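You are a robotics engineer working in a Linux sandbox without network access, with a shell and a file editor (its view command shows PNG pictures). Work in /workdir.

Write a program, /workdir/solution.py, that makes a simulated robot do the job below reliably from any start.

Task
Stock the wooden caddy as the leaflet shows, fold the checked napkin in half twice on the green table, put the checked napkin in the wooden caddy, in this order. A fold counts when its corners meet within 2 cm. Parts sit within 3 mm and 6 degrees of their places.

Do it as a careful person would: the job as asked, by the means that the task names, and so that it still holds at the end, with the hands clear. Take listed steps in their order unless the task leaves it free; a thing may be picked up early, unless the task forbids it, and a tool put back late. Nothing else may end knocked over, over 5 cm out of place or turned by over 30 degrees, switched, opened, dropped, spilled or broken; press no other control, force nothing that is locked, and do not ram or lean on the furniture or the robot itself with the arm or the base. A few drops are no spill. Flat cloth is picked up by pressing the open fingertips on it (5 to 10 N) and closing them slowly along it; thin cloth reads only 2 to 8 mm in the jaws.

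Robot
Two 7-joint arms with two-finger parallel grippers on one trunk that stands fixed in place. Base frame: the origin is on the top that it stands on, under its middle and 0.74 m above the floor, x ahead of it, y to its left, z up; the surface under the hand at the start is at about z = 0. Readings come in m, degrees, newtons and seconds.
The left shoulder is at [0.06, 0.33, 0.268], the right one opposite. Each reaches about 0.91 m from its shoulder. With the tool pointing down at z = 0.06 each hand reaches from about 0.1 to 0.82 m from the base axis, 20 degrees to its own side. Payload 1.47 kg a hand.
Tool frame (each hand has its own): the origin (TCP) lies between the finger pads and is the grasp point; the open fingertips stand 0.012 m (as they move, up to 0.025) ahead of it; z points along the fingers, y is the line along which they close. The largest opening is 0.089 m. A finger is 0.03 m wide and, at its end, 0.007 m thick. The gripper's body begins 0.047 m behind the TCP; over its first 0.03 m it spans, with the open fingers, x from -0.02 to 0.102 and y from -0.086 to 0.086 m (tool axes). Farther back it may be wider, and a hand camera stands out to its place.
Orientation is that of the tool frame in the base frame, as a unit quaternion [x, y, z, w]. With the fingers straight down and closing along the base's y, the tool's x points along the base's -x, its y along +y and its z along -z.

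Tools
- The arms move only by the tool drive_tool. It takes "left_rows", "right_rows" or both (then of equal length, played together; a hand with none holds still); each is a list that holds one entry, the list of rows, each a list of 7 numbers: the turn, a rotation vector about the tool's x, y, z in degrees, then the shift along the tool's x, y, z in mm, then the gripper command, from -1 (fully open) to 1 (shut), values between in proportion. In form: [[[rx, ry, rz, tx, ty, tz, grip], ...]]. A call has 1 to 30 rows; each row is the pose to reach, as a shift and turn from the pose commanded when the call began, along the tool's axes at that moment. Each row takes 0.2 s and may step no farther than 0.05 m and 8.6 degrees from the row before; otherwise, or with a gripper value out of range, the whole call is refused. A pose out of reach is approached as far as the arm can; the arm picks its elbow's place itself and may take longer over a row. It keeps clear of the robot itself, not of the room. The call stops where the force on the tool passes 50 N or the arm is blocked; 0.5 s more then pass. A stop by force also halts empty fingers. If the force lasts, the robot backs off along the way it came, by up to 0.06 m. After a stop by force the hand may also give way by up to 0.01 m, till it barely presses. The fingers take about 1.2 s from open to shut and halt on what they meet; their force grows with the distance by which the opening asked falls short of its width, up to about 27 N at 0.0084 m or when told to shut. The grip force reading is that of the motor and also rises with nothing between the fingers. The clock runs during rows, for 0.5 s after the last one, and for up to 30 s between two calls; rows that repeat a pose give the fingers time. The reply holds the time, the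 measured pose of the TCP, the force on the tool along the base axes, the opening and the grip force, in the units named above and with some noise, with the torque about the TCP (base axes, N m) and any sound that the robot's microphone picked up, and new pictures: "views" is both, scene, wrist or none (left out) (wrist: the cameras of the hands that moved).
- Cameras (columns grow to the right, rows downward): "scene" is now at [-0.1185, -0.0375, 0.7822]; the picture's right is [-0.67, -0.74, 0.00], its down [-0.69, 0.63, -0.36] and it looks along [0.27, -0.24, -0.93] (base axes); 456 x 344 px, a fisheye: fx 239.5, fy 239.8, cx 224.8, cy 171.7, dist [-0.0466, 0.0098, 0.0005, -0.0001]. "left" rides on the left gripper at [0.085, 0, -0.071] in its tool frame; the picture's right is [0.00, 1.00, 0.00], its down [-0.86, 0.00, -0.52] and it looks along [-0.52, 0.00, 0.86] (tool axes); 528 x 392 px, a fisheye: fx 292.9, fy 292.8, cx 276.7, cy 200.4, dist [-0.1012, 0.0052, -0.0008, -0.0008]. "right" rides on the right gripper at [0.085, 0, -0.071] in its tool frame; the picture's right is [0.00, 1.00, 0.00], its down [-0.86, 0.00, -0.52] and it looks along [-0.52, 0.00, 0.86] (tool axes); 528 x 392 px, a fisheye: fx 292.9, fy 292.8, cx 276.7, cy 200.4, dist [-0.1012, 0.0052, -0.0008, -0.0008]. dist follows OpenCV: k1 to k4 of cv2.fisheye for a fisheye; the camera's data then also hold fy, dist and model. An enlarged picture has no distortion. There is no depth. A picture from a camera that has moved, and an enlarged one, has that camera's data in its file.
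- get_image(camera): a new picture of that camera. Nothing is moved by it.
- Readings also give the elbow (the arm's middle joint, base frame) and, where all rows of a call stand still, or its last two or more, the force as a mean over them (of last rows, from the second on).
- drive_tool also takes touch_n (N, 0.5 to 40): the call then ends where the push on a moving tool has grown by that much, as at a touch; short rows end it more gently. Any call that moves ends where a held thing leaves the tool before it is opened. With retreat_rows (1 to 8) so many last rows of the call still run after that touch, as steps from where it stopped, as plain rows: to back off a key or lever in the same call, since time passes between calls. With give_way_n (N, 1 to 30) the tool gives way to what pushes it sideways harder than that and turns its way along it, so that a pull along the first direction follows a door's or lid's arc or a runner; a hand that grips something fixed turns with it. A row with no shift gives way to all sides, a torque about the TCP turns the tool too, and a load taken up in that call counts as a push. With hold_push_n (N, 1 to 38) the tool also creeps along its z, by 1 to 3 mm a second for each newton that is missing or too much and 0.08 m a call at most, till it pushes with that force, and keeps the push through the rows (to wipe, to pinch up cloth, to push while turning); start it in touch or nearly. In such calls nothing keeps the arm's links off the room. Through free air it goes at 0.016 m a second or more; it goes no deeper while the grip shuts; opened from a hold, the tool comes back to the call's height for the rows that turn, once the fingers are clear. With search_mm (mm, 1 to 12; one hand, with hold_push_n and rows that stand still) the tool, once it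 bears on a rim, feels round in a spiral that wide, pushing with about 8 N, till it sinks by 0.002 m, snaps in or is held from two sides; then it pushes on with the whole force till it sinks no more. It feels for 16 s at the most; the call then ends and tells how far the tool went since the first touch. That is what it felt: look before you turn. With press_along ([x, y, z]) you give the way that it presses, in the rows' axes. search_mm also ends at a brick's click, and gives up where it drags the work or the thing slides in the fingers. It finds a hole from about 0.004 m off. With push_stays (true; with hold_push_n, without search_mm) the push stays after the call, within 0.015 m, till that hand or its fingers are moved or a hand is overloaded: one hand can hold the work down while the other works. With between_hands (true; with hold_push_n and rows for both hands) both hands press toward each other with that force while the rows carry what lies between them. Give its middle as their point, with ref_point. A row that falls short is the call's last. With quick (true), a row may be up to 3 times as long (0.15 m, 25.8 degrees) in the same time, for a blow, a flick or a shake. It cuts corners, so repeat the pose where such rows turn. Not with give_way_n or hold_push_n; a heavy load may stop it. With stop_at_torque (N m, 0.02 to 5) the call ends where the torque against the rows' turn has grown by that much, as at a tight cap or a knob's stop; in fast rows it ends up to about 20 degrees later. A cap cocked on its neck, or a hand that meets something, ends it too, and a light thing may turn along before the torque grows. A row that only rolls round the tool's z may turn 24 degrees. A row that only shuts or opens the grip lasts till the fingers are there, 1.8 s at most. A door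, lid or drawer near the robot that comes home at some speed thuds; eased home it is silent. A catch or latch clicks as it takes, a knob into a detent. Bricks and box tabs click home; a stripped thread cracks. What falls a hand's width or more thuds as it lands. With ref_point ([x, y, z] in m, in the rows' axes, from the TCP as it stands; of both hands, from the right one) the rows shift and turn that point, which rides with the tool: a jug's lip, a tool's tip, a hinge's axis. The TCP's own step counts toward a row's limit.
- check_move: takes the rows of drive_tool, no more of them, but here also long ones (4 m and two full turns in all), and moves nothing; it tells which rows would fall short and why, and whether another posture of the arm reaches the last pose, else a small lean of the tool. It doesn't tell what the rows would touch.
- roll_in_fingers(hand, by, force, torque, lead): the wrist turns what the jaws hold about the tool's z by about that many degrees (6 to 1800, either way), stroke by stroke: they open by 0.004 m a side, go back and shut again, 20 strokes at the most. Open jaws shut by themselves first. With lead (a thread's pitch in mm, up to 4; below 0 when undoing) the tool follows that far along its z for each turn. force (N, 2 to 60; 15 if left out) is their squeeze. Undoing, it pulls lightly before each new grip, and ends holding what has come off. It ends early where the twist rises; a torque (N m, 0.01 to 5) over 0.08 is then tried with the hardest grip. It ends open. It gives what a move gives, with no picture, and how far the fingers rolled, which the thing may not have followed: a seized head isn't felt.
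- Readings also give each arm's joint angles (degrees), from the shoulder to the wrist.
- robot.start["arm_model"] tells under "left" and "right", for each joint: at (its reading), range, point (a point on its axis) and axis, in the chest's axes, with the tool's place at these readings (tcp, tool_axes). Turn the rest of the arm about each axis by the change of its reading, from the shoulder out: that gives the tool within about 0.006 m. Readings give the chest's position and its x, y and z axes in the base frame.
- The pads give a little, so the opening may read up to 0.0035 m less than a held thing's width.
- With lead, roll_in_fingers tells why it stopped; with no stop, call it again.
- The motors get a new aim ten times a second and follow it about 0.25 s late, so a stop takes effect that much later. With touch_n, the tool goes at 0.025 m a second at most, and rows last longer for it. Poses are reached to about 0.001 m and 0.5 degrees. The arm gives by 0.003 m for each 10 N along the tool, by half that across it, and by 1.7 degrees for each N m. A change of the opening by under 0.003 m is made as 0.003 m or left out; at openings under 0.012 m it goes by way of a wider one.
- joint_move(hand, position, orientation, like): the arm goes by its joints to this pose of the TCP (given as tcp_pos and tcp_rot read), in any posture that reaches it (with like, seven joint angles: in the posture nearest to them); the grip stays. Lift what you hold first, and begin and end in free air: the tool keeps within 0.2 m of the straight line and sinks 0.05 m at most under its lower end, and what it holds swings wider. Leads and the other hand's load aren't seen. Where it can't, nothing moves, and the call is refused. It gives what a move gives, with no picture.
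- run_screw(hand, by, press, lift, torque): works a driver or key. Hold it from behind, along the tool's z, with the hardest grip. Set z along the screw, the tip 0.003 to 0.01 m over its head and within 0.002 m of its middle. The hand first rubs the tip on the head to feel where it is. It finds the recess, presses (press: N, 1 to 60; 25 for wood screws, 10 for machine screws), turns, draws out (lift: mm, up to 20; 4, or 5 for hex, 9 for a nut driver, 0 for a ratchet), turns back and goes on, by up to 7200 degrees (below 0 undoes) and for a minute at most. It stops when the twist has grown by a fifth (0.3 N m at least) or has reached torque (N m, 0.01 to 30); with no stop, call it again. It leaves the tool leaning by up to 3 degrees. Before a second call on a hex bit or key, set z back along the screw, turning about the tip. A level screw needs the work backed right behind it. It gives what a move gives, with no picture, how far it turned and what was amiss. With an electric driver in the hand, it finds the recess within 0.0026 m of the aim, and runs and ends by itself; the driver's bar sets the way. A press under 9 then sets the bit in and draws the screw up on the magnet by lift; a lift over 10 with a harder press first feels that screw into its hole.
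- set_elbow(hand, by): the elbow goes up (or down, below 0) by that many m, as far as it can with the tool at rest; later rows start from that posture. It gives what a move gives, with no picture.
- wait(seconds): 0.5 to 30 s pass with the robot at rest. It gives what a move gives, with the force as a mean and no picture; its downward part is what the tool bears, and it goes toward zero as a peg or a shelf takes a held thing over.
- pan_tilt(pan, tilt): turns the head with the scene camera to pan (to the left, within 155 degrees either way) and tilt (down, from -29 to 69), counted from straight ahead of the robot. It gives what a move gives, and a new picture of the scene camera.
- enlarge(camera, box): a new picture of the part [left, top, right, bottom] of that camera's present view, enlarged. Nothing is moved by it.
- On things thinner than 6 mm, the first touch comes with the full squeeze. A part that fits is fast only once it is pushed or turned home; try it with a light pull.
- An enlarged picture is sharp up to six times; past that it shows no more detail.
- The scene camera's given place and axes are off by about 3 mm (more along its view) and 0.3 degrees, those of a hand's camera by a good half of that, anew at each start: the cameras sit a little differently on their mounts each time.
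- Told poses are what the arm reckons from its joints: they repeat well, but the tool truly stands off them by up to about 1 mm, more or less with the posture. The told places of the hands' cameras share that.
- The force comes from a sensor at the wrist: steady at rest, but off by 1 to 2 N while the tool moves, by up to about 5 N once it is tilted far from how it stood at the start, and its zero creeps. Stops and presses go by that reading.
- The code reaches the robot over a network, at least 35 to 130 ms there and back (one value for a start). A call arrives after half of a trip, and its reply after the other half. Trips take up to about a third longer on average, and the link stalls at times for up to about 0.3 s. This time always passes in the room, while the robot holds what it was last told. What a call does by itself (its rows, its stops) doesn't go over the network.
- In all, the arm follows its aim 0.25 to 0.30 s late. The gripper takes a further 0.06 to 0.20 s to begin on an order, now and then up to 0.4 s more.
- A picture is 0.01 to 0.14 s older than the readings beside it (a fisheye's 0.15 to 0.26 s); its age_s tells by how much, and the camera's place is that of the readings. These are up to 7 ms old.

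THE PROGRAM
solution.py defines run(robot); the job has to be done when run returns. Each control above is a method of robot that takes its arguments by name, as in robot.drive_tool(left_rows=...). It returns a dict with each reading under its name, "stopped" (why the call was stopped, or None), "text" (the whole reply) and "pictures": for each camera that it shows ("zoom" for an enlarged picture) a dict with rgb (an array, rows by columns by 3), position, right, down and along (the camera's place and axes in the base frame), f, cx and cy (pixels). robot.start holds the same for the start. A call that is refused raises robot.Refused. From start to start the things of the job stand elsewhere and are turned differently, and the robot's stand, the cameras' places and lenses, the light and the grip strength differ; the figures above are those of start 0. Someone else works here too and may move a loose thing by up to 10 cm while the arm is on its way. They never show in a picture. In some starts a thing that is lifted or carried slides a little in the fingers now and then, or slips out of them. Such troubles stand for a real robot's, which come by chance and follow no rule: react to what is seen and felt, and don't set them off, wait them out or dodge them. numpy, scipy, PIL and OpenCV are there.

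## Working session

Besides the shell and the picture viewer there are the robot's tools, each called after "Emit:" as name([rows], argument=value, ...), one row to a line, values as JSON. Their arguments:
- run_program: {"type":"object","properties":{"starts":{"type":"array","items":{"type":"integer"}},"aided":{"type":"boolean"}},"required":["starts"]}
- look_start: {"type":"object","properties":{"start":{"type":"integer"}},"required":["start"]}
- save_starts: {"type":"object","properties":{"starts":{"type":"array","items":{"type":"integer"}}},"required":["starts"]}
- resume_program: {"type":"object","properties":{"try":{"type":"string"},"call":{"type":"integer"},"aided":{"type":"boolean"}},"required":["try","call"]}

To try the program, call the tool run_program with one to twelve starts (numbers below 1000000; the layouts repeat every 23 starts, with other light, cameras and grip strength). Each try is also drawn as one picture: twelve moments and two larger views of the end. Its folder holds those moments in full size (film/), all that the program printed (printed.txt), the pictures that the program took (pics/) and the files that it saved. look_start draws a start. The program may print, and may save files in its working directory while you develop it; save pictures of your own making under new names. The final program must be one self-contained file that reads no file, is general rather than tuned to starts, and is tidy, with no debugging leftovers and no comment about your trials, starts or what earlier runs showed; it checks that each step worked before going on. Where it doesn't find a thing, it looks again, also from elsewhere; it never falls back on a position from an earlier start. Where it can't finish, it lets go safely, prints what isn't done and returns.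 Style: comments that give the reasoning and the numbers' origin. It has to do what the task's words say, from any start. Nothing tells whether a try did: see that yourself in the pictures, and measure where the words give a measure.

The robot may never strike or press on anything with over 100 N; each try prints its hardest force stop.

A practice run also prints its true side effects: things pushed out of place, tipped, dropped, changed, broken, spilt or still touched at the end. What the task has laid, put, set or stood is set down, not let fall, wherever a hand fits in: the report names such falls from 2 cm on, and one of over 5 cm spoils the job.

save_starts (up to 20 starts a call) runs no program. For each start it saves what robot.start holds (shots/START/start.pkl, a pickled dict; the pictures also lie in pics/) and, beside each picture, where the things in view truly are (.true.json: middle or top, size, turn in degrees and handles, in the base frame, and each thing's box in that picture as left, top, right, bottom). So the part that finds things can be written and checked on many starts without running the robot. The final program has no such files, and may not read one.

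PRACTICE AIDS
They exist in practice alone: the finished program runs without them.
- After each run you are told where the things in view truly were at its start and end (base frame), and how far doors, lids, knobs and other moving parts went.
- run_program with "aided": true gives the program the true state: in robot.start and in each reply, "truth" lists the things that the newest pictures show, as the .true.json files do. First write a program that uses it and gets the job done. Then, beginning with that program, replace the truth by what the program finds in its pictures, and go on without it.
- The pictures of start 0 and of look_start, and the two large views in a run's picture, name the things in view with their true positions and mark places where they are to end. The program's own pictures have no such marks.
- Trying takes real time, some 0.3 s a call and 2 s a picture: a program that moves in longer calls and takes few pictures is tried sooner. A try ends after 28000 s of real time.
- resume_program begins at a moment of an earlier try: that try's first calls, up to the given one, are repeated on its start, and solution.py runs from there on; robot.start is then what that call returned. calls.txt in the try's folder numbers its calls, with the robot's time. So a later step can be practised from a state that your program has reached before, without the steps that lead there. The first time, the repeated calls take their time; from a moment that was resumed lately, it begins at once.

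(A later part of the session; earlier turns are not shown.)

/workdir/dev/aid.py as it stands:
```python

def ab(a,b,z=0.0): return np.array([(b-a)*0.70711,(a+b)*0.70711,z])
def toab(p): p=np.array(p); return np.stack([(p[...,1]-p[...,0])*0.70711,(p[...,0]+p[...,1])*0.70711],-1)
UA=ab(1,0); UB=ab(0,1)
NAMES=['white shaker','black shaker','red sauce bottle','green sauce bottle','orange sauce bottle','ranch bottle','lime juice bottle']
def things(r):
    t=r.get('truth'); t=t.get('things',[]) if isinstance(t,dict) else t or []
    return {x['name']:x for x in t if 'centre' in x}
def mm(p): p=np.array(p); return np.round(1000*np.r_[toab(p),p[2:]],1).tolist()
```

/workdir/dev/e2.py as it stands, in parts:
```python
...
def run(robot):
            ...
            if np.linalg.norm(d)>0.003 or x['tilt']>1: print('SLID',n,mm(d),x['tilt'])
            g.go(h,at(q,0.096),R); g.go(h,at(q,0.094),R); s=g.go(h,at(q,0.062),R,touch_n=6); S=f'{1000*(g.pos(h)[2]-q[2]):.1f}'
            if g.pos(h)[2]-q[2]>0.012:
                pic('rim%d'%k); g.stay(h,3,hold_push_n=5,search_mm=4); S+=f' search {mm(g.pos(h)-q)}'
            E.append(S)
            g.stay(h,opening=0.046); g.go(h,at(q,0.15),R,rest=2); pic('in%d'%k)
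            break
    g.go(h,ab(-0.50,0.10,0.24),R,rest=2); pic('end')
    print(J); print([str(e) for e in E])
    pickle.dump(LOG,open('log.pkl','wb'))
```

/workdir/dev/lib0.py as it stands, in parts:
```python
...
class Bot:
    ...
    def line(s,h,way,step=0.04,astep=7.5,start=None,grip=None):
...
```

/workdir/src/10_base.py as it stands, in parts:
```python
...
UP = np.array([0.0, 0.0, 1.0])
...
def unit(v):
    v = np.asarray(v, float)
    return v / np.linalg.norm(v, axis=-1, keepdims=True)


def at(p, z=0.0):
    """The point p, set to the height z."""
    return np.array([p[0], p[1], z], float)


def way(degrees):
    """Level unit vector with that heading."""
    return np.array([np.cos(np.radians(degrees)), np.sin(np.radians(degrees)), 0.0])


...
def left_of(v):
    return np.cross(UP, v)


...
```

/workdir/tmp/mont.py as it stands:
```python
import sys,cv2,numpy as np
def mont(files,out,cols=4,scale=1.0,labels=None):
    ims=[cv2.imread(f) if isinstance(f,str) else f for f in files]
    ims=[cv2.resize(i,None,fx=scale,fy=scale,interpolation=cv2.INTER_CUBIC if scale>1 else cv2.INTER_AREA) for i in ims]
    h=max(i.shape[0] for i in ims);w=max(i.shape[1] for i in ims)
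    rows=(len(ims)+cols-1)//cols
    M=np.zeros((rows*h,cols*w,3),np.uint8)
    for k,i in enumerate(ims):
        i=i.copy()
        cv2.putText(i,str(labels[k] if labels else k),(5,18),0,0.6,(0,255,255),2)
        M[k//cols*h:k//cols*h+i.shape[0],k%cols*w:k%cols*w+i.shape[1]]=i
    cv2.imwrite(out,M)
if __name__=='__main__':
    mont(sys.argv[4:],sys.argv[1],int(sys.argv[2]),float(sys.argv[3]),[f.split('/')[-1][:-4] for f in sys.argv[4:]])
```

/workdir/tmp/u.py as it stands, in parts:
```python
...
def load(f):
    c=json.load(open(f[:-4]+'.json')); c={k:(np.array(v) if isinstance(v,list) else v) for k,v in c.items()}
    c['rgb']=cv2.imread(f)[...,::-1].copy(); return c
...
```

```bash
cd /workdir && sed -i 's/    print(J); print(\[str(e) for e in E\])/    print(sum("search" in str(e) for e in E),"searches")/' dev/e2.py && cat src/10_base.py dev/aid.py dev/e2.py > solution.py; ls runs/024_start29
```

```text
calls.txt
film
film.png
log.pkl
pics
printed.txt
solution.py
```

Emit:
run_program(starts=[31,32,33,34,35,36,37,38,39,40,41,42], aided=true)

```text
start 31: the program ran to its end; ended at 149 s after 103 calls; force stops 0; side effects: none; picture: runs/025_start31/film.png
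truly, at the start (base frame, m): white shaker middle [0.717, -0.297, 0.048], turned 135.0 degrees; black shaker middle [0.674, -0.419, 0.048], turned 135.0 degrees; red sauce bottle middle [0.552, -0.462, 0.055], turned 135.0 degrees; green sauce bottle middle [0.729, -0.364, 0.055], turned 135.0 degrees; orange sauce bottle middle [0.607, -0.407, 0.055], turned 135.0 degrees; ranch bottle middle [0.662, -0.352, 0.055], turned 135.0 degrees; lime juice bottle middle [0.619, -0.474, 0.055], turned 135.0 degrees; checked napkin middle [0.194, 0.027, 0.014], its own corners [[0.247, 0.031, 0.001], [0.231, -0.055, 0.004], [0.12, -0.092, 0.001], [0.168, 0.155, 0.001]], 35% lying open; green table top [0.214, -0.26, 0.0], turned 135.0 degrees; wooden caddy top [0.508, -0.227, 0.006], turned 135.0 degrees; table caddy leaflet middle [0.309, -0.598, 0.133], turned 115.0 degrees; wooden caddy middle [0.486, -0.249, 0.015], turned 135.0 degrees
truly, at the end (base frame, m): white shaker middle [0.476, -0.426, 0.048], turned 135.0 degrees; black shaker middle [0.448, -0.398, 0.048], turned 135.0 degrees; red sauce bottle middle [0.602, -0.46, 0.023], turned 122.0 degrees; green sauce bottle middle [0.392, -0.341, 0.055], turned 126.0 degrees; orange sauce bottle middle [0.554, -0.42, 0.032], turned 84.0 degrees; ranch bottle middle [0.337, -0.284, 0.055], turned 135.0 degrees; lime juice bottle middle [0.308, -0.255, 0.055], turned 135.0 degrees; checked napkin middle [0.194, 0.027, 0.014], its own corners [[0.247, 0.031, 0.001], [0.231, -0.055, 0.004], [0.12, -0.092, 0.001], [0.168, 0.155, 0.001]], 35% lying open; green table top [0.214, -0.26, 0.0], turned 135.0 degrees; wooden caddy top [0.506, -0.229, 0.006], turned 134.0 degrees; wooden caddy middle [0.484, -0.25, 0.015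], turned 134.0 degrees; bottle board middle [0.654, -0.399, 0.004], turned 135.0 degrees; table caddy leaflet middle [0.309, -0.598, 0.133], turned 115.0 degrees; soup bowl middle [0.368, 0.679, 0.194], turned -135.0 degrees
MOVED hole1 orange sauce bottle [17.0, -53.7, -24.0] 56.0 79
SLID black shaker [0.2, -0.1, -17.4] 1
MOVED rim1 orange sauce bottle [-0.7, -0.7, 0.0] 54.0 79
MOVED in1 orange sauce bottle [0.7, 0.7, 0.0] 63.0 80
MOVED hover2 orange sauce bottle [0.0, 0.0, 0.0] 63.0 80
MOVED hole2 orange sauce bottle [5.7, -1.4, 0.0] 5.0 79
MOVED hole2 lime juice bottle [-2.8, 1.4, 0.0] 135.0 4
LOST red sauce bottle [1.2, 0.4, 107.2] ([-24.7, 14.8, -3.0], 40)
MOVED lost red sauce bottle [-1.4, 25.5, -29.0] 122.0 90
MOVED lost orange sauce bottle [7.1, 8.5, 1.0] 84.0 78
MOVED lost lime juice bottle [2.1, -2.1, 0.0] 135.0 0
MOVED hover2 red sauce bottle [0.0, 0.0, 0.0] 122.0 90
MOVED hover2 orange sauce bottle [0.0, 0.0, 0.0] 84.0 78
MOVED hover3 red sauce bottle [0.0, 0.0, 0.0] 122.0 90
MOVED hover3 orange sauce bottle [0.0, 0.0, 0.0] 84.0 78
MOVED hole3 red sauce bottle [0.0, 0.0, 0.0] 122.0 90
MOVED hole3 orange sauce bottle [0.0, 0.0, 0.0] 84.0 78
MOVED rim3 red sauce bottle [0.0, 0.0, 0.0] 122.0 90
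MOVED rim3 orange sauce bottle [0.0, 0.0, 0.0] 84.0 78
MOVED in3 red sauce bottle [0.0, 0.0, 0.0] 122.0 90
MOVED in3 orange sauce bottle [-1.4, 0.0, 0.0] 84.0 78
MOVED hover4 red sauce bottle [0.0, 0.0, 0.0] 122.0 90
MOVED hover4 orange sauce bottle [0.0, 0.0, 0.0] 84.0 78
MOVED hover5 red sauce bottle [0.0, 0.0, 0.0] 122.0 90
MOVED hover5 orange sauce bottle [0.0, 0.0, 0.0] 84.0 78
MOVED hole5 red sauce bottle [0.0, 0.0, 0.0] 122.0 90
MOVED hole5 orange sauce bottle [0.0, 0.0, 0.0] 84.0 78
MOVED rim5 red sauce bottle [0.0, 0.0, 0.0] 122.0 90
MOVED rim5 orange sauce bottle [0.0, 0.0, 0.0] 84.0 78
MOVED in5 red sauce bottle [0.0, 0.0, 0.0] 122.0 90
MOVED in5 orange sauce bottle [0.0, 0.0, 0.0] 84.0 78
MOVED hover6 red sauce bottle [0.0, 0.0, 0.0] 122.0 90
MOVED hover6 orange sauce bottle [0.0, 0.0, 0.0] 84.0 78
MOVED hole6 red sauce bottle [-7.8, -2.1, 0.0] 122.0 90
MOVED hole6 orange sauce bottle [0.0, 0.0, 0.0] 84.0 78
MOVED rim6 red sauce bottle [0.0, 0.0, 0.0] 122.0 90
MOVED rim6 orange sauce bottle [0.0, 0.0, 0.0] 84.0 78
MOVED in6 red sauce bottle [0.0, 0.0, 0.0] 122.0 90
MOVED in6 orange sauce bottle [0.0, 0.0, 0.0] 84.0 78
MOVED end red sauce bottle [0.0, 0.0, 0.0] 122.0 90
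MOVED end orange sauce bottle [0.0, 0.0, 0.0] 84.0 78
4 searches

start 32: the program ran to its end; ended at 138 s after 109 calls; force stops 0; side effects: none; picture: runs/025_start32/film.png
truly, at the start (base frame, m): white shaker middle [0.717, -0.297, 0.048], turned 135.0 degrees; black shaker middle [0.674, -0.419, 0.048], turned 135.0 degrees; red sauce bottle middle [0.552, -0.462, 0.055], turned 135.0 degrees; green sauce bottle middle [0.729, -0.364, 0.055], turned 135.0 degrees; orange sauce bottle middle [0.607, -0.407, 0.055], turned 135.0 degrees; ranch bottle middle [0.662, -0.352, 0.055], turned 135.0 degrees; lime juice bottle middle [0.619, -0.474, 0.055], turned 135.0 degrees; checked napkin middle [0.194, 0.027, 0.014], its own corners [[0.247, 0.031, 0.001], [0.231, -0.055, 0.004], [0.12, -0.092, 0.001], [0.168, 0.155, 0.001]], 35% lying open; green table top [0.214, -0.26, 0.0], turned 135.0 degrees; wooden caddy top [0.508, -0.227, 0.006], turned 135.0 degrees; table caddy leaflet middle [0.329, -0.606, 0.133], turned 120.0 degrees; wooden caddy middle [0.486, -0.249, 0.015], turned 135.0 degrees; bottle board middle [0.654, -0.399, 0.004], turned 135.0 degrees
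truly, at the end (base frame, m): white shaker middle [0.479, -0.425, 0.048], turned 135.0 degrees; black shaker middle [0.451, -0.397, 0.048], turned 136.0 degrees; red sauce bottle middle [0.422, -0.369, 0.055], turned 135.0 degrees; green sauce bottle middle [0.395, -0.341, 0.055], turned 135.0 degrees; orange sauce bottle middle [0.366, -0.313, 0.055], turned 135.0 degrees; ranch bottle middle [0.338, -0.284, 0.055], turned 135.0 degrees; lime juice bottle middle [0.309, -0.257, 0.055], turned 135.0 degrees; checked napkin middle [0.194, 0.027, 0.014], its own corners [[0.247, 0.031, 0.001], [0.231, -0.055, 0.004], [0.12, -0.092, 0.001], [0.168, 0.155, 0.001]], 35% lying open; green table top [0.214, -0.26, 0.0], turned 135.0 degrees; wooden caddy top [0.508, -0.227, 0.006], turned 135.0 degrees; wooden caddy middle [0.486, -0.249, 0.015], turned 135.0 degrees; bottle board middle [0.654, -0.399, 0.004], turned 135.0 degrees; table caddy leaflet middle [0.329, -0.606, 0.133], turned 120.0 degrees; soup bowl middle [0.368, 0.679, 0.194], turned -135.0 degrees
0 searches

start 33: the program ran to its end; ended at 143 s after 109 calls; force stops 0; side effects: none; picture: runs/025_start33/film.png
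truly, at the start (base frame, m): white shaker middle [0.717, -0.297, 0.048], turned 135.0 degrees; black shaker middle [0.674, -0.419, 0.048], turned 135.0 degrees; red sauce bottle middle [0.552, -0.462, 0.055], turned 135.0 degrees; green sauce bottle middle [0.729, -0.364, 0.055], turned 135.0 degrees; orange sauce bottle middle [0.607, -0.407, 0.055], turned 135.0 degrees; ranch bottle middle [0.662, -0.352, 0.055], turned 135.0 degrees; lime juice bottle middle [0.619, -0.474, 0.055], turned 135.0 degrees; checked napkin middle [0.194, 0.027, 0.014], its own corners [[0.247, 0.031, 0.001], [0.231, -0.056, 0.004], [0.12, -0.092, 0.001], [0.168, 0.155, 0.001]], 35% lying open; green table top [0.214, -0.26, 0.0], turned 135.0 degrees; wooden caddy top [0.508, -0.227, 0.006], turned 135.0 degrees; table caddy leaflet middle [0.296, -0.539, 0.133], turned 148.0 degrees; wooden caddy middle [0.486, -0.249, 0.015], turned 135.0 degrees
truly, at the end (base frame, m): white shaker middle [0.48, -0.425, 0.048], turned 135.0 degrees; black shaker middle [0.451, -0.397, 0.048], turned 135.0 degrees; red sauce bottle middle [0.423, -0.369, 0.055], turned 135.0 degrees; green sauce bottle middle [0.394, -0.341, 0.055], turned 135.0 degrees; orange sauce bottle middle [0.366, -0.313, 0.055], turned 135.0 degrees; ranch bottle middle [0.338, -0.285, 0.055], turned 135.0 degrees; lime juice bottle middle [0.309, -0.257, 0.055], turned 136.0 degrees; checked napkin middle [0.194, 0.027, 0.014], its own corners [[0.247, 0.031, 0.001], [0.231, -0.056, 0.004], [0.12, -0.092, 0.001], [0.168, 0.155, 0.001]], 35% lying open; green table top [0.214, -0.26, 0.0], turned 135.0 degrees; wooden caddy top [0.508, -0.227, 0.006], turned 135.0 degrees; wooden caddy middle [0.486, -0.249,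 0.015], turned 135.0 degrees; table caddy leaflet middle [0.296, -0.539, 0.133], turned 148.0 degrees; bottle board middle [0.654, -0.399, 0.004], turned 135.0 degrees; soup bowl middle [0.368, 0.679, 0.194], turned -135.0 degrees
0 searches

start 34: the program ran to its end; ended at 146 s after 109 calls; force stops 0; side effects: none; picture: runs/025_start34/film.png
truly, at the start (base frame, m): white shaker middle [0.717, -0.297, 0.048], turned 135.0 degrees; black shaker middle [0.674, -0.419, 0.048], turned 135.0 degrees; red sauce bottle middle [0.552, -0.462, 0.055], turned 135.0 degrees; green sauce bottle middle [0.729, -0.364, 0.055], turned 135.0 degrees; orange sauce bottle middle [0.607, -0.407, 0.055], turned 135.0 degrees; ranch bottle middle [0.662, -0.352, 0.055], turned 135.0 degrees; lime juice bottle middle [0.619, -0.474, 0.055], turned 135.0 degrees; checked napkin middle [0.194, 0.027, 0.014], its own corners [[0.247, 0.031, 0.001], [0.231, -0.056, 0.004], [0.12, -0.092, 0.001], [0.168, 0.155, 0.001]], 35% lying open; green table top [0.214, -0.26, 0.0], turned 135.0 degrees; wooden caddy top [0.508, -0.227, 0.006], turned 135.0 degrees; table caddy leaflet middle [0.293, -0.552, 0.133], turned 147.0 degrees; wooden caddy middle [0.486, -0.249, 0.015], turned 135.0 degrees; bottle board middle [0.654, -0.4, 0.004], turned 135.0 degrees
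truly, at the end (base frame, m): white shaker middle [0.479, -0.425, 0.048], turned 135.0 degrees; black shaker middle [0.45, -0.398, 0.048], turned 135.0 degrees; red sauce bottle middle [0.423, -0.37, 0.055], turned 135.0 degrees; green sauce bottle middle [0.394, -0.341, 0.055], turned 134.0 degrees; orange sauce bottle middle [0.366, -0.313, 0.055], turned 135.0 degrees; ranch bottle middle [0.337, -0.284, 0.055], turned 135.0 degrees; lime juice bottle middle [0.309, -0.256, 0.055], turned 135.0 degrees; checked napkin middle [0.194, 0.027, 0.014], its own corners [[0.247, 0.031, 0.001], [0.231, -0.056, 0.004], [0.12, -0.092, 0.001], [0.168, 0.155, 0.001]], 35% lying open; green table top [0.214, -0.26, 0.0], turned 135.0 degrees; wooden caddy top [0.508, -0.227, 0.006], turned 135.0 degrees; wooden caddy middle [0.486, -0.249, 0.015], turned 135.0 degrees; table caddy leaflet middle [0.293, -0.552, 0.133], turned 147.0 degrees; bottle board middle [0.654, -0.4, 0.004], turned 135.0 degrees; soup bowl middle [0.368, 0.679, 0.194], turned -135.0 degrees
0 searches

start 35: the program ran to its end; ended at 164 s after 117 calls; force stops 0; side effects: none; picture: runs/025_start35/film.png
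truly, at the start (base frame, m): white shaker middle [0.717, -0.297, 0.048], turned 135.0 degrees; black shaker middle [0.674, -0.419, 0.048], turned 135.0 degrees; red sauce bottle middle [0.552, -0.462, 0.055], turned 135.0 degrees; green sauce bottle middle [0.729, -0.364, 0.055], turned 135.0 degrees; orange sauce bottle middle [0.607, -0.407, 0.055], turned 135.0 degrees; ranch bottle middle [0.662, -0.352, 0.055], turned 135.0 degrees; lime juice bottle middle [0.619, -0.474, 0.055], turned 135.0 degrees; checked napkin middle [0.194, 0.027, 0.014], its own corners [[0.247, 0.031, 0.001], [0.231, -0.055, 0.004], [0.12, -0.092, 0.001], [0.168, 0.155, 0.001]], 35% lying open; green table top [0.214, -0.26, 0.0], turned 135.0 degrees; wooden caddy top [0.508, -0.227, 0.006], turned 135.0 degrees; table caddy leaflet middle [0.359, -0.606, 0.133], turned 116.0 degrees; wooden caddy middle [0.486, -0.249, 0.015], turned 135.0 degrees; bottle board middle [0.654, -0.399, 0.004], turned 135.0 degrees
truly, at the end (base frame, m): white shaker middle [0.479, -0.427, 0.048], turned 135.0 degrees; black shaker middle [0.45, -0.399, 0.048], turned 135.0 degrees; red sauce bottle middle [0.422, -0.37, 0.055], turned 137.0 degrees; green sauce bottle middle [0.393, -0.342, 0.055], turned 135.0 degrees; orange sauce bottle middle [0.365, -0.313, 0.055], turned 135.0 degrees; ranch bottle middle [0.337, -0.284, 0.055], turned 135.0 degrees; lime juice bottle middle [0.309, -0.256, 0.055], turned 141.0 degrees; checked napkin middle [0.194, 0.027, 0.014], its own corners [[0.247, 0.031, 0.001], [0.231, -0.055, 0.004], [0.12, -0.092, 0.001], [0.168, 0.155, 0.001]], 35% lying open; green table top [0.214, -0.26, 0.0], turned 135.0 degrees; wooden caddy top [0.508, -0.228, 0.006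], turned 135.0 degrees; wooden caddy middle [0.486, -0.25, 0.015], turned 135.0 degrees; bottle board middle [0.654, -0.399, 0.004], turned 135.0 degrees; table caddy leaflet middle [0.359, -0.606, 0.133], turned 116.0 degrees; soup bowl middle [0.368, 0.679, 0.194], turned -135.0 degrees
SLID red sauce bottle [0.7, -0.4, -26.2] 1
4 searches

start 36: the program ran to its end; ended at 143 s after 100 calls; force stops 0; side effects: none; picture: runs/025_start36/film.png
truly, at the start (base frame, m): white shaker middle [0.717, -0.297, 0.048], turned 135.0 degrees; black shaker middle [0.674, -0.419, 0.048], turned 135.0 degrees; red sauce bottle middle [0.552, -0.462, 0.055], turned 135.0 degrees; green sauce bottle middle [0.729, -0.364, 0.055], turned 135.0 degrees; orange sauce bottle middle [0.607, -0.407, 0.055], turned 135.0 degrees; ranch bottle middle [0.662, -0.352, 0.055], turned 135.0 degrees; lime juice bottle middle [0.619, -0.474, 0.055], turned 135.0 degrees; checked napkin middle [0.194, 0.027, 0.014], its own corners [[0.247, 0.031, 0.001], [0.231, -0.055, 0.004], [0.12, -0.092, 0.001], [0.168, 0.155, 0.001]], 35% lying open; green table top [0.214, -0.26, 0.0], turned 135.0 degrees; wooden caddy top [0.508, -0.227, 0.006], turned 135.0 degrees; table caddy leaflet middle [0.33, -0.631, 0.133], turned 139.0 degrees; wooden caddy middle [0.486, -0.249, 0.015], turned 135.0 degrees; bottle board middle [0.654, -0.399, 0.004], turned 135.0 degrees
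truly, at the end (base frame, m): white shaker middle [0.477, -0.426, 0.048], turned 135.0 degrees; black shaker middle [0.45, -0.399, 0.048], turned 131.0 degrees; red sauce bottle middle [0.422, -0.37, 0.055], turned 136.0 degrees; green sauce bottle middle [0.394, -0.341, 0.055], turned 132.0 degrees; orange sauce bottle middle [0.554, -0.417, 0.031], turned 68.0 degrees; ranch bottle middle [0.338, -0.284, 0.055], turned 140.0 degrees; lime juice bottle middle [0.309, -0.256, 0.055], turned 135.0 degrees; checked napkin middle [0.194, 0.027, 0.014], its own corners [[0.247, 0.031, 0.001], [0.231, -0.055, 0.004], [0.12, -0.092, 0.001], [0.168, 0.155, 0.001]], 35% lying open; green table top [0.214, -0.26, 0.0], turned 135.0 degrees; wooden caddy top [0.507, -0.229, 0.006], turned 135.0 degrees; wooden caddy middle [0.485, -0.25, 0.015], turned 135.0 degrees; bottle board middle [0.654, -0.399, 0.004], turned 135.0 degrees; soup bowl middle [0.368, 0.679, 0.194], turned -135.0 degrees; table caddy leaflet middle [0.33, -0.631, 0.133], turned 139.0 degrees
MOVED hole1 orange sauce bottle [31.8, -43.1, -24.0] 66.0 78
SLID black shaker [-0.2, -0.2, -28.3] 1
MOVED rim1 orange sauce bottle [0.0, 0.0, 0.0] 66.0 78
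MOVED in1 orange sauce bottle [-1.4, -1.4, 0.0] 68.0 79
MOVED hover2 orange sauce bottle [0.0, 0.0, 0.0] 68.0 79
MOVED hole2 orange sauce bottle [0.0, 0.0, 0.0] 68.0 79
MOVED in2 orange sauce bottle [0.0, 0.0, 0.0] 68.0 79
MOVED hover3 orange sauce bottle [0.0, 0.0, 0.0] 68.0 79
MOVED hole3 orange sauce bottle [0.0, 0.0, 0.0] 68.0 79
MOVED in3 orange sauce bottle [0.0, 0.0, 0.0] 68.0 79
MOVED hover4 orange sauce bottle [0.0, 0.0, 0.0] 68.0 79
MOVED hover5 orange sauce bottle [0.0, 0.0, 0.0] 68.0 79
MOVED hole5 orange sauce bottle [0.0, 0.0, 0.0] 68.0 79
MOVED in5 orange sauce bottle [0.0, 0.0, 0.0] 68.0 79
MOVED hover6 orange sauce bottle [0.0, 0.0, 0.0] 68.0 79
MOVED hole6 orange sauce bottle [0.0, 0.0, 0.0] 68.0 79
MOVED in6 orange sauce bottle [0.0, 0.0, 0.0] 68.0 79
MOVED end orange sauce bottle [0.0, 0.0, 0.0] 68.0 79
1 searches

start 37: the program ran to its end; ended at 143 s after 109 calls; force stops 0; side effects: none; picture: runs/025_start37/film.png
truly, at the start (base frame, m): white shaker middle [0.717, -0.297, 0.048], turned 135.0 degrees; black shaker middle [0.674, -0.419, 0.048], turned 135.0 degrees; red sauce bottle middle [0.552, -0.462, 0.055], turned 135.0 degrees; green sauce bottle middle [0.729, -0.364, 0.055], turned 135.0 degrees; orange sauce bottle middle [0.607, -0.407, 0.055], turned 135.0 degrees; ranch bottle middle [0.662, -0.352, 0.055], turned 135.0 degrees; lime juice bottle middle [0.619, -0.474, 0.055], turned 135.0 degrees; checked napkin middle [0.194, 0.027, 0.014], its own corners [[0.247, 0.031, 0.001], [0.231, -0.056, 0.004], [0.12, -0.092, 0.001], [0.168, 0.155, 0.001]], 35% lying open; green table top [0.214, -0.26, 0.0], turned 135.0 degrees; wooden caddy top [0.508, -0.227, 0.006], turned 135.0 degrees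; table caddy leaflet middle [0.285, -0.662, 0.133], turned 147.0 degrees; wooden caddy middle [0.486, -0.249, 0.015], turned 135.0 degrees; bottle board middle [0.654, -0.4, 0.004], turned 135.0 degrees
truly, at the end (base frame, m): white shaker middle [0.48, -0.426, 0.048], turned 135.0 degrees; black shaker middle [0.45, -0.397, 0.048], turned 135.0 degrees; red sauce bottle middle [0.422, -0.369, 0.055], turned 134.0 degrees; green sauce bottle middle [0.394, -0.341, 0.055], turned 135.0 degrees; orange sauce bottle middle [0.366, -0.313, 0.055], turned 135.0 degrees; ranch bottle middle [0.338, -0.284, 0.055], turned 135.0 degrees; lime juice bottle middle [0.31, -0.256, 0.055], turned 135.0 degrees; checked napkin middle [0.194, 0.027, 0.014], its own corners [[0.247, 0.031, 0.001], [0.231, -0.056, 0.004], [0.12, -0.092, 0.001], [0.168, 0.155, 0.001]], 35% lying open; green table top [0.214, -0.26, 0.0], turned 135.0 degrees; wooden caddy top [0.508, -0.227, 0.006], turned 135.0 degrees; wooden caddy middle [0.486, -0.249, 0.015], turned 135.0 degrees; bottle board middle [0.654, -0.399, 0.004], turned 135.0 degrees; soup bowl middle [0.368, 0.679, 0.194], turned -135.0 degrees; table caddy leaflet middle [0.285, -0.662, 0.133], turned 147.0 degrees
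0 searches

start 38: the program ran to its end; ended at 176 s after 115 calls; force stops 0; side effects: none; picture: runs/025_start38/film.png
truly, at the start (base frame, m): white shaker middle [0.717, -0.297, 0.048], turned 135.0 degrees; black shaker middle [0.674, -0.419, 0.048], turned 135.0 degrees; red sauce bottle middle [0.552, -0.462, 0.055], turned 135.0 degrees; green sauce bottle middle [0.729, -0.364, 0.055], turned 135.0 degrees; orange sauce bottle middle [0.607, -0.407, 0.055], turned 135.0 degrees; ranch bottle middle [0.662, -0.352, 0.055], turned 135.0 degrees; lime juice bottle middle [0.619, -0.474, 0.055], turned 135.0 degrees; checked napkin middle [0.194, 0.027, 0.014], its own corners [[0.247, 0.031, 0.001], [0.231, -0.055, 0.004], [0.12, -0.092, 0.001], [0.168, 0.155, 0.001]], 35% lying open; green table top [0.214, -0.26, 0.0], turned 135.0 degrees; wooden caddy top [0.508, -0.227, 0.006], turned 135.0 degrees; table caddy leaflet middle [0.321, -0.571, 0.133], turned 128.0 degrees; wooden caddy middle [0.486, -0.249, 0.015], turned 135.0 degrees
truly, at the end (base frame, m): white shaker middle [0.48, -0.428, 0.048], turned 136.0 degrees; black shaker middle [0.45, -0.401, 0.048], turned 140.0 degrees; red sauce bottle middle [0.421, -0.372, 0.055], turned 136.0 degrees; green sauce bottle middle [0.393, -0.344, 0.055], turned 135.0 degrees; orange sauce bottle middle [0.364, -0.316, 0.055], turned 137.0 degrees; ranch bottle middle [0.336, -0.289, 0.055], turned 137.0 degrees; lime juice bottle middle [0.307, -0.26, 0.055], turned 135.0 degrees; checked napkin middle [0.194, 0.027, 0.014], its own corners [[0.247, 0.031, 0.001], [0.231, -0.055, 0.004], [0.12, -0.092, 0.001], [0.168, 0.155, 0.001]], 35% lying open; green table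 top [0.214, -0.26, 0.0], turned 135.0 degrees; wooden caddy top [0.505, -0.229, 0.006], turned 136.0 degrees; wooden caddy middle [0.483, -0.251, 0.015], turned 136.0 degrees; table caddy leaflet middle [0.321, -0.571, 0.133], turned 128.0 degrees; bottle board middle [0.654, -0.399, 0.004], turned 135.0 degrees; soup bowl middle [0.368, 0.679, 0.194], turned -135.0 degrees
SLID orange sauce bottle [-0.7, -0.3, -24.1] 2
SLID ranch bottle [-0.1, -1.1, -20.6] 2
3 searches

start 39: the program ran to its end; ended at 167 s after 113 calls; force stops 0; side effects: none; picture: runs/025_start39/film.png
truly, at the start (base frame, m): white shaker middle [0.717, -0.297, 0.048], turned 135.0 degrees; black shaker middle [0.674, -0.419, 0.048], turned 135.0 degrees; red sauce bottle middle [0.552, -0.462, 0.055], turned 135.0 degrees; green sauce bottle middle [0.729, -0.364, 0.055], turned 135.0 degrees; orange sauce bottle middle [0.607, -0.407, 0.055], turned 135.0 degrees; ranch bottle middle [0.662, -0.352, 0.055], turned 135.0 degrees; lime juice bottle middle [0.619, -0.474, 0.055], turned 135.0 degrees; checked napkin middle [0.194, 0.027, 0.014], its own corners [[0.247, 0.031, 0.001], [0.231, -0.055, 0.004], [0.12, -0.092, 0.001], [0.168, 0.155, 0.001]], 35% lying open; green table top [0.214, -0.26, 0.0], turned 135.0 degrees; wooden caddy top [0.508, -0.227, 0.006], turned 135.0 degrees; table caddy leaflet middle [0.292, -0.649, 0.133], turned 134.0 degrees; wooden caddy middle [0.486, -0.249, 0.015], turned 135.0 degrees; bottle board middle [0.654, -0.399, 0.004], turned 135.0 degrees
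truly, at the end (base frame, m): white shaker middle [0.479, -0.426, 0.048], turned 136.0 degrees; black shaker middle [0.451, -0.399, 0.048], turned 136.0 degrees; red sauce bottle middle [0.421, -0.37, 0.055], turned 136.0 degrees; green sauce bottle middle [0.393, -0.342, 0.055], turned 135.0 degrees; orange sauce bottle middle [0.365, -0.314, 0.055], turned 135.0 degrees; ranch bottle middle [0.337, -0.286, 0.055], turned 136.0 degrees; lime juice bottle middle [0.308, -0.257, 0.055], turned 136.0 degrees; checked napkin middle [0.194, 0.027, 0.014], its own corners [[0.247, 0.031, 0.001], [0.231, -0.055, 0.004], [0.12, -0.092, 0.001], [0.168, 0.155, 0.001]], 35% lying open; green table top [0.214, -0.26, 0.0], turned 135.0 degrees; wooden caddy top [0.506, -0.228, 0.006], turned 135.0 degrees; wooden caddy middle [0.484, -0.25, 0.015], turned 135.0 degrees; bottle board middle [0.654, -0.399, 0.004], turned 135.0 degrees; soup bowl middle [0.368, 0.679, 0.194], turned -135.0 degrees; table caddy leaflet middle [0.292, -0.649, 0.133], turned 134.0 degrees
2 searches

start 40: the program ran to its end; ended at 149 s after 117 calls; force stops 0; side effects: none; picture: runs/025_start40/film.png
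truly, at the start (base frame, m): white shaker middle [0.717, -0.297, 0.048], turned 135.0 degrees; black shaker middle [0.674, -0.419, 0.048], turned 135.0 degrees; red sauce bottle middle [0.552, -0.462, 0.055], turned 135.0 degrees; green sauce bottle middle [0.729, -0.364, 0.055], turned 135.0 degrees; orange sauce bottle middle [0.607, -0.407, 0.055], turned 135.0 degrees; ranch bottle middle [0.662, -0.352, 0.055], turned 135.0 degrees; lime juice bottle middle [0.619, -0.474, 0.055], turned 135.0 degrees; checked napkin middle [0.194, 0.027, 0.014], its own corners [[0.247, 0.031, 0.001], [0.231, -0.055, 0.004], [0.12, -0.092, 0.001], [0.168, 0.155, 0.001]], 35% lying open; green table top [0.214, -0.26, 0.0], turned 135.0 degrees; wooden caddy top [0.508, -0.227, 0.006], turned 135.0 degrees; table caddy leaflet middle [0.272, -0.558, 0.133], turned 147.0 degrees; wooden caddy middle [0.486, -0.249, 0.015], turned 135.0 degrees
truly, at the end (base frame, m): white shaker middle [0.479, -0.425, 0.048], turned 135.0 degrees; black shaker middle [0.45, -0.397, 0.048], turned 134.0 degrees; red sauce bottle middle [0.422, -0.369, 0.055], turned 136.0 degrees; green sauce bottle middle [0.394, -0.34, 0.055], turned 135.0 degrees; orange sauce bottle middle [0.365, -0.312, 0.055], turned 129.0 degrees; ranch bottle middle [0.338, -0.284, 0.055], turned 135.0 degrees; lime juice bottle middle [0.309, -0.256, 0.055], turned 135.0 degrees; checked napkin middle [0.194, 0.027, 0.014], its own corners [[0.247, 0.031, 0.001], [0.231, -0.055, 0.004], [0.12, -0.092, 0.001], [0.168, 0.155, 0.001]], 35% lying open; green table top [0.214, -0.26, 0.0], turned 135.0 degrees; wooden caddy top [0.508, -0.227, 0.006], turned 135.0 degrees; wooden caddy middle [0.486, -0.249, 0.015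], turned 135.0 degrees; table caddy leaflet middle [0.272, -0.558, 0.133], turned 147.0 degrees; bottle board middle [0.654, -0.399, 0.004], turned 135.0 degrees; soup bowl middle [0.368, 0.679, 0.194], turned -135.0 degrees
LOST orange sauce bottle [0.2, 0.2, 109.2] ([3.5, 2.1, 0.0], 2)
0 searches

start 41: the program ran to its end; ended at 140 s after 109 calls; force stops 0; side effects: none; picture: runs/025_start41/film.png
truly, at the start (base frame, m): white shaker middle [0.717, -0.297, 0.048], turned 135.0 degrees; black shaker middle [0.674, -0.419, 0.048], turned 135.0 degrees; red sauce bottle middle [0.552, -0.462, 0.055], turned 135.0 degrees; green sauce bottle middle [0.729, -0.364, 0.055], turned 135.0 degrees; orange sauce bottle middle [0.607, -0.407, 0.055], turned 135.0 degrees; ranch bottle middle [0.662, -0.352, 0.055], turned 135.0 degrees; lime juice bottle middle [0.619, -0.474, 0.055], turned 135.0 degrees; checked napkin middle [0.194, 0.027, 0.014], its own corners [[0.247, 0.031, 0.001], [0.231, -0.056, 0.004], [0.12, -0.092, 0.001], [0.168, 0.155, 0.001]], 35% lying open; green table top [0.214, -0.26, 0.0], turned 135.0 degrees; wooden caddy top [0.508, -0.227, 0.006], turned 135.0 degrees; table caddy leaflet middle [0.284, -0.571, 0.133], turned 121.0 degrees; wooden caddy middle [0.486, -0.249, 0.015], turned 135.0 degrees; bottle board middle [0.654, -0.4, 0.004], turned 135.0 degrees
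truly, at the end (base frame, m): white shaker middle [0.479, -0.425, 0.048], turned 134.0 degrees; black shaker middle [0.451, -0.397, 0.048], turned 135.0 degrees; red sauce bottle middle [0.422, -0.369, 0.055], turned 135.0 degrees; green sauce bottle middle [0.394, -0.34, 0.055], turned 135.0 degrees; orange sauce bottle middle [0.366, -0.313, 0.055], turned 135.0 degrees; ranch bottle middle [0.338, -0.284, 0.055], turned 135.0 degrees; lime juice bottle middle [0.309, -0.255, 0.055], turned 135.0 degrees; checked napkin middle [0.194, 0.027, 0.014], its own corners [[0.247, 0.031, 0.001], [0.231, -0.056, 0.004], [0.12, -0.092, 0.001], [0.168, 0.155, 0.001]], 35% lying open; green table top [0.214, -0.26, 0.0], turned 135.0 degrees; wooden caddy top [0.508, -0.227, 0.006], turned 135.0 degrees; wooden caddy middle [0.486, -0.249, 0.015], turned 135.0 degrees; bottle board middle [0.654, -0.399, 0.004], turned 135.0 degrees; table caddy leaflet middle [0.284, -0.571, 0.133], turned 121.0 degrees; soup bowl middle [0.368, 0.679, 0.194], turned -135.0 degrees
0 searches

start 42: the program ran to its end; ended at 147 s after 111 calls; force stops 0; side effects: none; picture: runs/025_start42/film.png
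truly, at the start (base frame, m): white shaker middle [0.717, -0.297, 0.048], turned 135.0 degrees; black shaker middle [0.674, -0.419, 0.048], turned 135.0 degrees; red sauce bottle middle [0.552, -0.462, 0.055], turned 135.0 degrees; green sauce bottle middle [0.729, -0.364, 0.055], turned 135.0 degrees; orange sauce bottle middle [0.607, -0.407, 0.055], turned 135.0 degrees; ranch bottle middle [0.662, -0.352, 0.055], turned 135.0 degrees; lime juice bottle middle [0.619, -0.474, 0.055], turned 135.0 degrees; checked napkin middle [0.194, 0.027, 0.014], its own corners [[0.247, 0.031, 0.001], [0.231, -0.055, 0.004], [0.12, -0.092, 0.001], [0.168, 0.155, 0.001]], 35% lying open; green table top [0.214, -0.26, 0.0], turned 135.0 degrees; wooden caddy top [0.508, -0.227, 0.006], turned 135.0 degrees; wooden caddy middle [0.486, -0.249, 0.015], turned 135.0 degrees; table caddy leaflet middle [0.3, -0.642, 0.133], turned 149.0 degrees; bottle board middle [0.654, -0.399, 0.004], turned 135.0 degrees
truly, at the end (base frame, m): white shaker middle [0.478, -0.425, 0.048], turned 135.0 degrees; black shaker middle [0.451, -0.397, 0.048], turned 135.0 degrees; red sauce bottle middle [0.422, -0.369, 0.055], turned 135.0 degrees; green sauce bottle middle [0.393, -0.34, 0.055], turned 135.0 degrees; orange sauce bottle middle [0.366, -0.312, 0.055], turned 135.0 degrees; ranch bottle middle [0.337, -0.284, 0.055], turned 135.0 degrees; lime juice bottle middle [0.309, -0.255, 0.055], turned 135.0 degrees; checked napkin middle [0.194, 0.027, 0.014], its own corners [[0.247, 0.031, 0.001], [0.231, -0.055, 0.004], [0.12, -0.092, 0.001], [0.168, 0.155, 0.001]], 35% lying open; green table top [0.214, -0.26, 0.0], turned 135.0 degrees; wooden caddy top [0.508, -0.227, 0.006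], turned 135.0 degrees; wooden caddy middle [0.486, -0.249, 0.015], turned 135.0 degrees; bottle board middle [0.654, -0.399, 0.004], turned 135.0 degrees; soup bowl middle [0.368, 0.679, 0.194], turned -135.0 degrees; table caddy leaflet middle [0.3, -0.642, 0.133], turned 149.0 degrees
1 searches
```

```bash
cd /workdir && cat > tmp/l.py <<'EOF'
import pickle,glob,sys,cv2,numpy as np
sys.path.insert(0,'/workdir/tmp')
from mont import mont
np.set_printoptions(precision=2,suppress=True,linewidth=170)
def src(*names):
    return ''.join(open(f).read() for f in sorted(glob.glob('/workdir/src/*.py')))+open('/workdir/dev/aid.py').read()
exec(src())
def logs(pat='runs/02[45]_*'):
    return {f.split('/')[1]:pickle.load(open(f,'rb')) for f in sorted(glob.glob(pat+'/log.pkl'))}
def show(ims,cols=4,scale=1.0,labels=None,out='tmp/a.png'): mont([np.ascontiguousarray(i[...,::-1]) if i.ndim==3 else cv2.cvtColor(i,cv2.COLOR_GRAY2BGR) for i in ims],out,cols,scale,labels)
EOF
python3 - <<'EOF'
exec(open('tmp/l.py').read())
L=logs()
l=L['025_start35']
print([x[0] for x in l]); print({k:(type(v).__name__) for k,v in l[0][1].items()})
show([x[1]['rgb'] for x in l[:20]],5,0.6,[x[0] for x in l[:20]])
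show([[x for x in l if x[0]=='leaf'][0][1]['rgb'] for l in L.values()],5,0.6,list(L),'tmp/b.png')
EOF
```

```text
['scene', 'leaf', 'cal', 'cal', 'over', 'hover0', 'hole0', 'in0', 'hover1', 'hole1', 'in1', 'hover2', 'hole2', 'rim2', 'in2', 'hover3', 'hole3', 'rim3', 'in3', 'hover4', 'hole4', 'rim4', 'in4', 'hover5', 'hole5', 'rim5', 'in5', 'hover6', 'hole6', 'in6', 'end']
{'position': 'ndarray', 'right': 'ndarray', 'down': 'ndarray', 'along': 'ndarray', 'f': 'float', 'cx': 'float', 'cy': 'float', 'fy': 'float', 'dist': 'ndarray', 'model': 'str', 'age_s': 'float', 'rgb': 'ndarray'}
```

View /workdir/tmp/a.png

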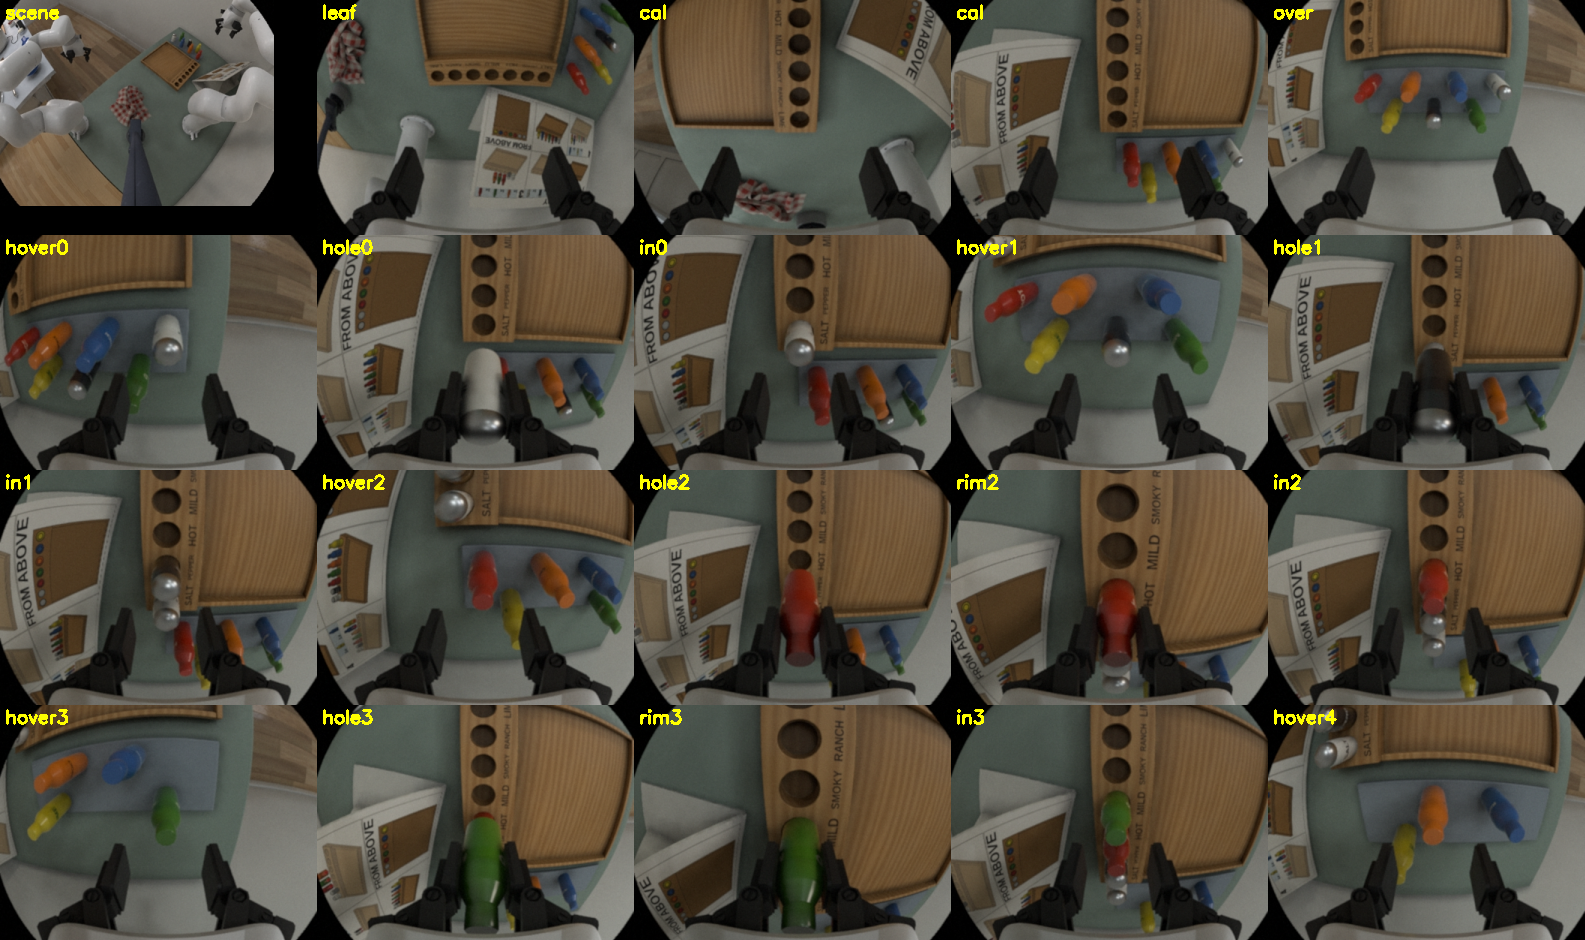

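View /workdir/tmp/b.png

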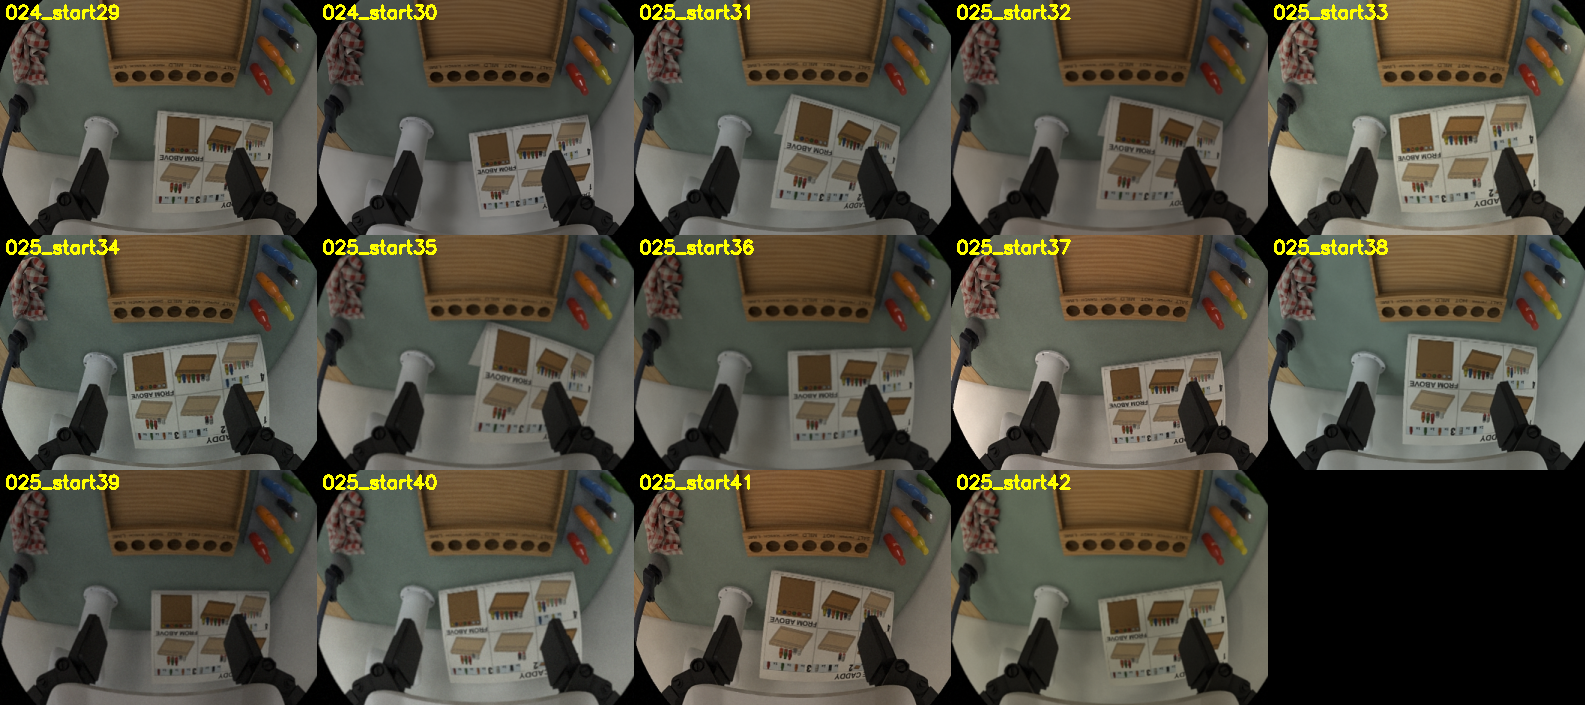

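```bash
cd /workdir && cat > src/20_view.py <<'EOF'


# ---------------------------------------------------------------------------
# Pictures
# ---------------------------------------------------------------------------
class View:
    """A picture with its camera's place and lens."""

    def __init__(self, picture):
        self.lens = picture
        self.rgb = np.asarray(picture["rgb"], np.float32)
        self.eye = np.array(picture["position"], float)
        self.axes = np.array([picture[key] for key in ("right", "down", "along")], float)

    def pixels(self, points, mount=None):
        """Where points show; mount is a trial error of the camera (shift, turn) in its own axes."""
        seen = (np.asarray(points) - self.eye) @ self.axes.T
        if mount is not None:
            seen = Rot.from_rotvec(mount[3:]).inv().apply(seen - mount[:3])
        x, y, z = np.moveaxis(seen, -1, 0)
        lens = self.lens
        if lens.get("model") == "fisheye":
            radius = np.hypot(x, y) + 1e-9
            angle = np.arctan2(radius, z)
            scale = angle * np.polyval([*lens["dist"][::-1], 1], angle ** 2) / radius
        else:
            scale = 1 / np.maximum(z, 1e-6)
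        return np.stack([lens["cx"] + lens["f"] * x * scale, lens["cy"] + lens.get("fy", lens["f"]) * y * scale], -1)

    def remount(self, mount):
        self.eye = self.eye + mount[:3] @ self.axes
        self.axes = Rot.from_rotvec(mount[3:]).inv().as_matrix() @ self.axes
        return self

    def sample(self, points, image=None):
        """The picture's values at those points, NaN outside it."""
        image = self.rgb if image is None else image
        uv = self.pixels(points).astype(np.float32)
        flat = uv.reshape(-1, 2)
        padded = np.pad(flat, ((0, -len(flat) % 1024), (0, 0))).reshape(-1, 1024, 2)   # remap wants a short side
        values = cv2.remap(image, padded, None, cv2.INTER_LINEAR, borderValue=(np.nan,) * 4)
        return values.reshape(-1, *image.shape[2:])[:len(flat)].reshape(*uv.shape[:-1], *image.shape[2:])


class Grid:
    """Square cells on a level plane; columns run along `axis`, rows to its left."""

    def __init__(self, middle, half, cell, axis=(1.0, 0.0, 0.0)):
        self.cell, self.u = cell, np.array(axis, float)
        self.v = left_of(self.u)
        columns, rows = (np.broadcast_to(half, 2) / cell).astype(int)
        self.origin = np.asarray(middle) - cell * (columns * self.u + rows * self.v)
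        self.points = self.point(np.stack(np.meshgrid(np.arange(2 * columns + 1), np.arange(2 * rows + 1)), -1))

    def point(self, index):
        """Base-frame point of (column, row)."""
        return self.origin + self.cell * np.asarray(index) @ np.array([self.u, self.v])

    def index(self, point):
        return (np.asarray(point) - self.origin) @ np.array([self.u, self.v]).T / self.cell
EOF
python3 - <<'EOF'
exec(open('tmp/l.py').read())
L=logs()
ims=[]
for n,l in L.items():
    v=View([x for x in l if x[0]=='leaf'][0][1]); T=[x for x in l if x[0]=='leaf'][0][2]['table caddy leaflet']
    c=np.array(T['centre']); uv=v.pixels(c); u=way(T['yaw'])
    x,y=v.pixels(c+0.05*u-0.02*UP).astype(int)
    im=v.rgb[max(0,y-35):y+25,x-75:x+75]; im=np.clip(im*200/np.percentile(im,95),0,255).astype(np.uint8)
    ims.append(cv2.resize(im,None,fx=3.3,fy=3.3,interpolation=cv2.INTER_CUBIC))
show(ims,3,1,[n[-2:] for n in L])
# profiles from the side view
import json
def load(f):
    c=json.load(open(f[:-4]+'.json')); c['rgb']=cv2.imread(f)[...,::-1].copy(); return c
v=View(load('runs/005_start0/pics/019_zoom.png')); ims=[]
for p in ([0.607,-0.407],[0.674,-0.419],[0.552,-0.462]):
    p=np.r_[p,0.008]; s=unit(left_of(at(p-v.eye)))
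    X,Z=np.meshgrid(np.arange(-0.025,0.025,0.0002),np.arange(0.105,-0.01,-0.0002))
    im=np.nan_to_num(v.sample(p+X[...,None]*s+Z[...,None]*UP)).astype(np.uint8)
    for z in range(0,101,10): cv2.putText(im,f'_{z}',(0,int((105-z)/0.2)),0,0.4,(255,255,255))
    for x in range(-20,21,5): cv2.line(im,(int((x+25)/0.2),0),(int((x+25)/0.2),10),(255,255,255))
    ims.append(im)
print(v.eye)
show(ims,3,1.3,out='tmp/b.png')
EOF
```

```text
Traceback (most recent call last):
  File "<stdin>", line 5, in <module>
KeyError: 'table caddy leaflet'
```

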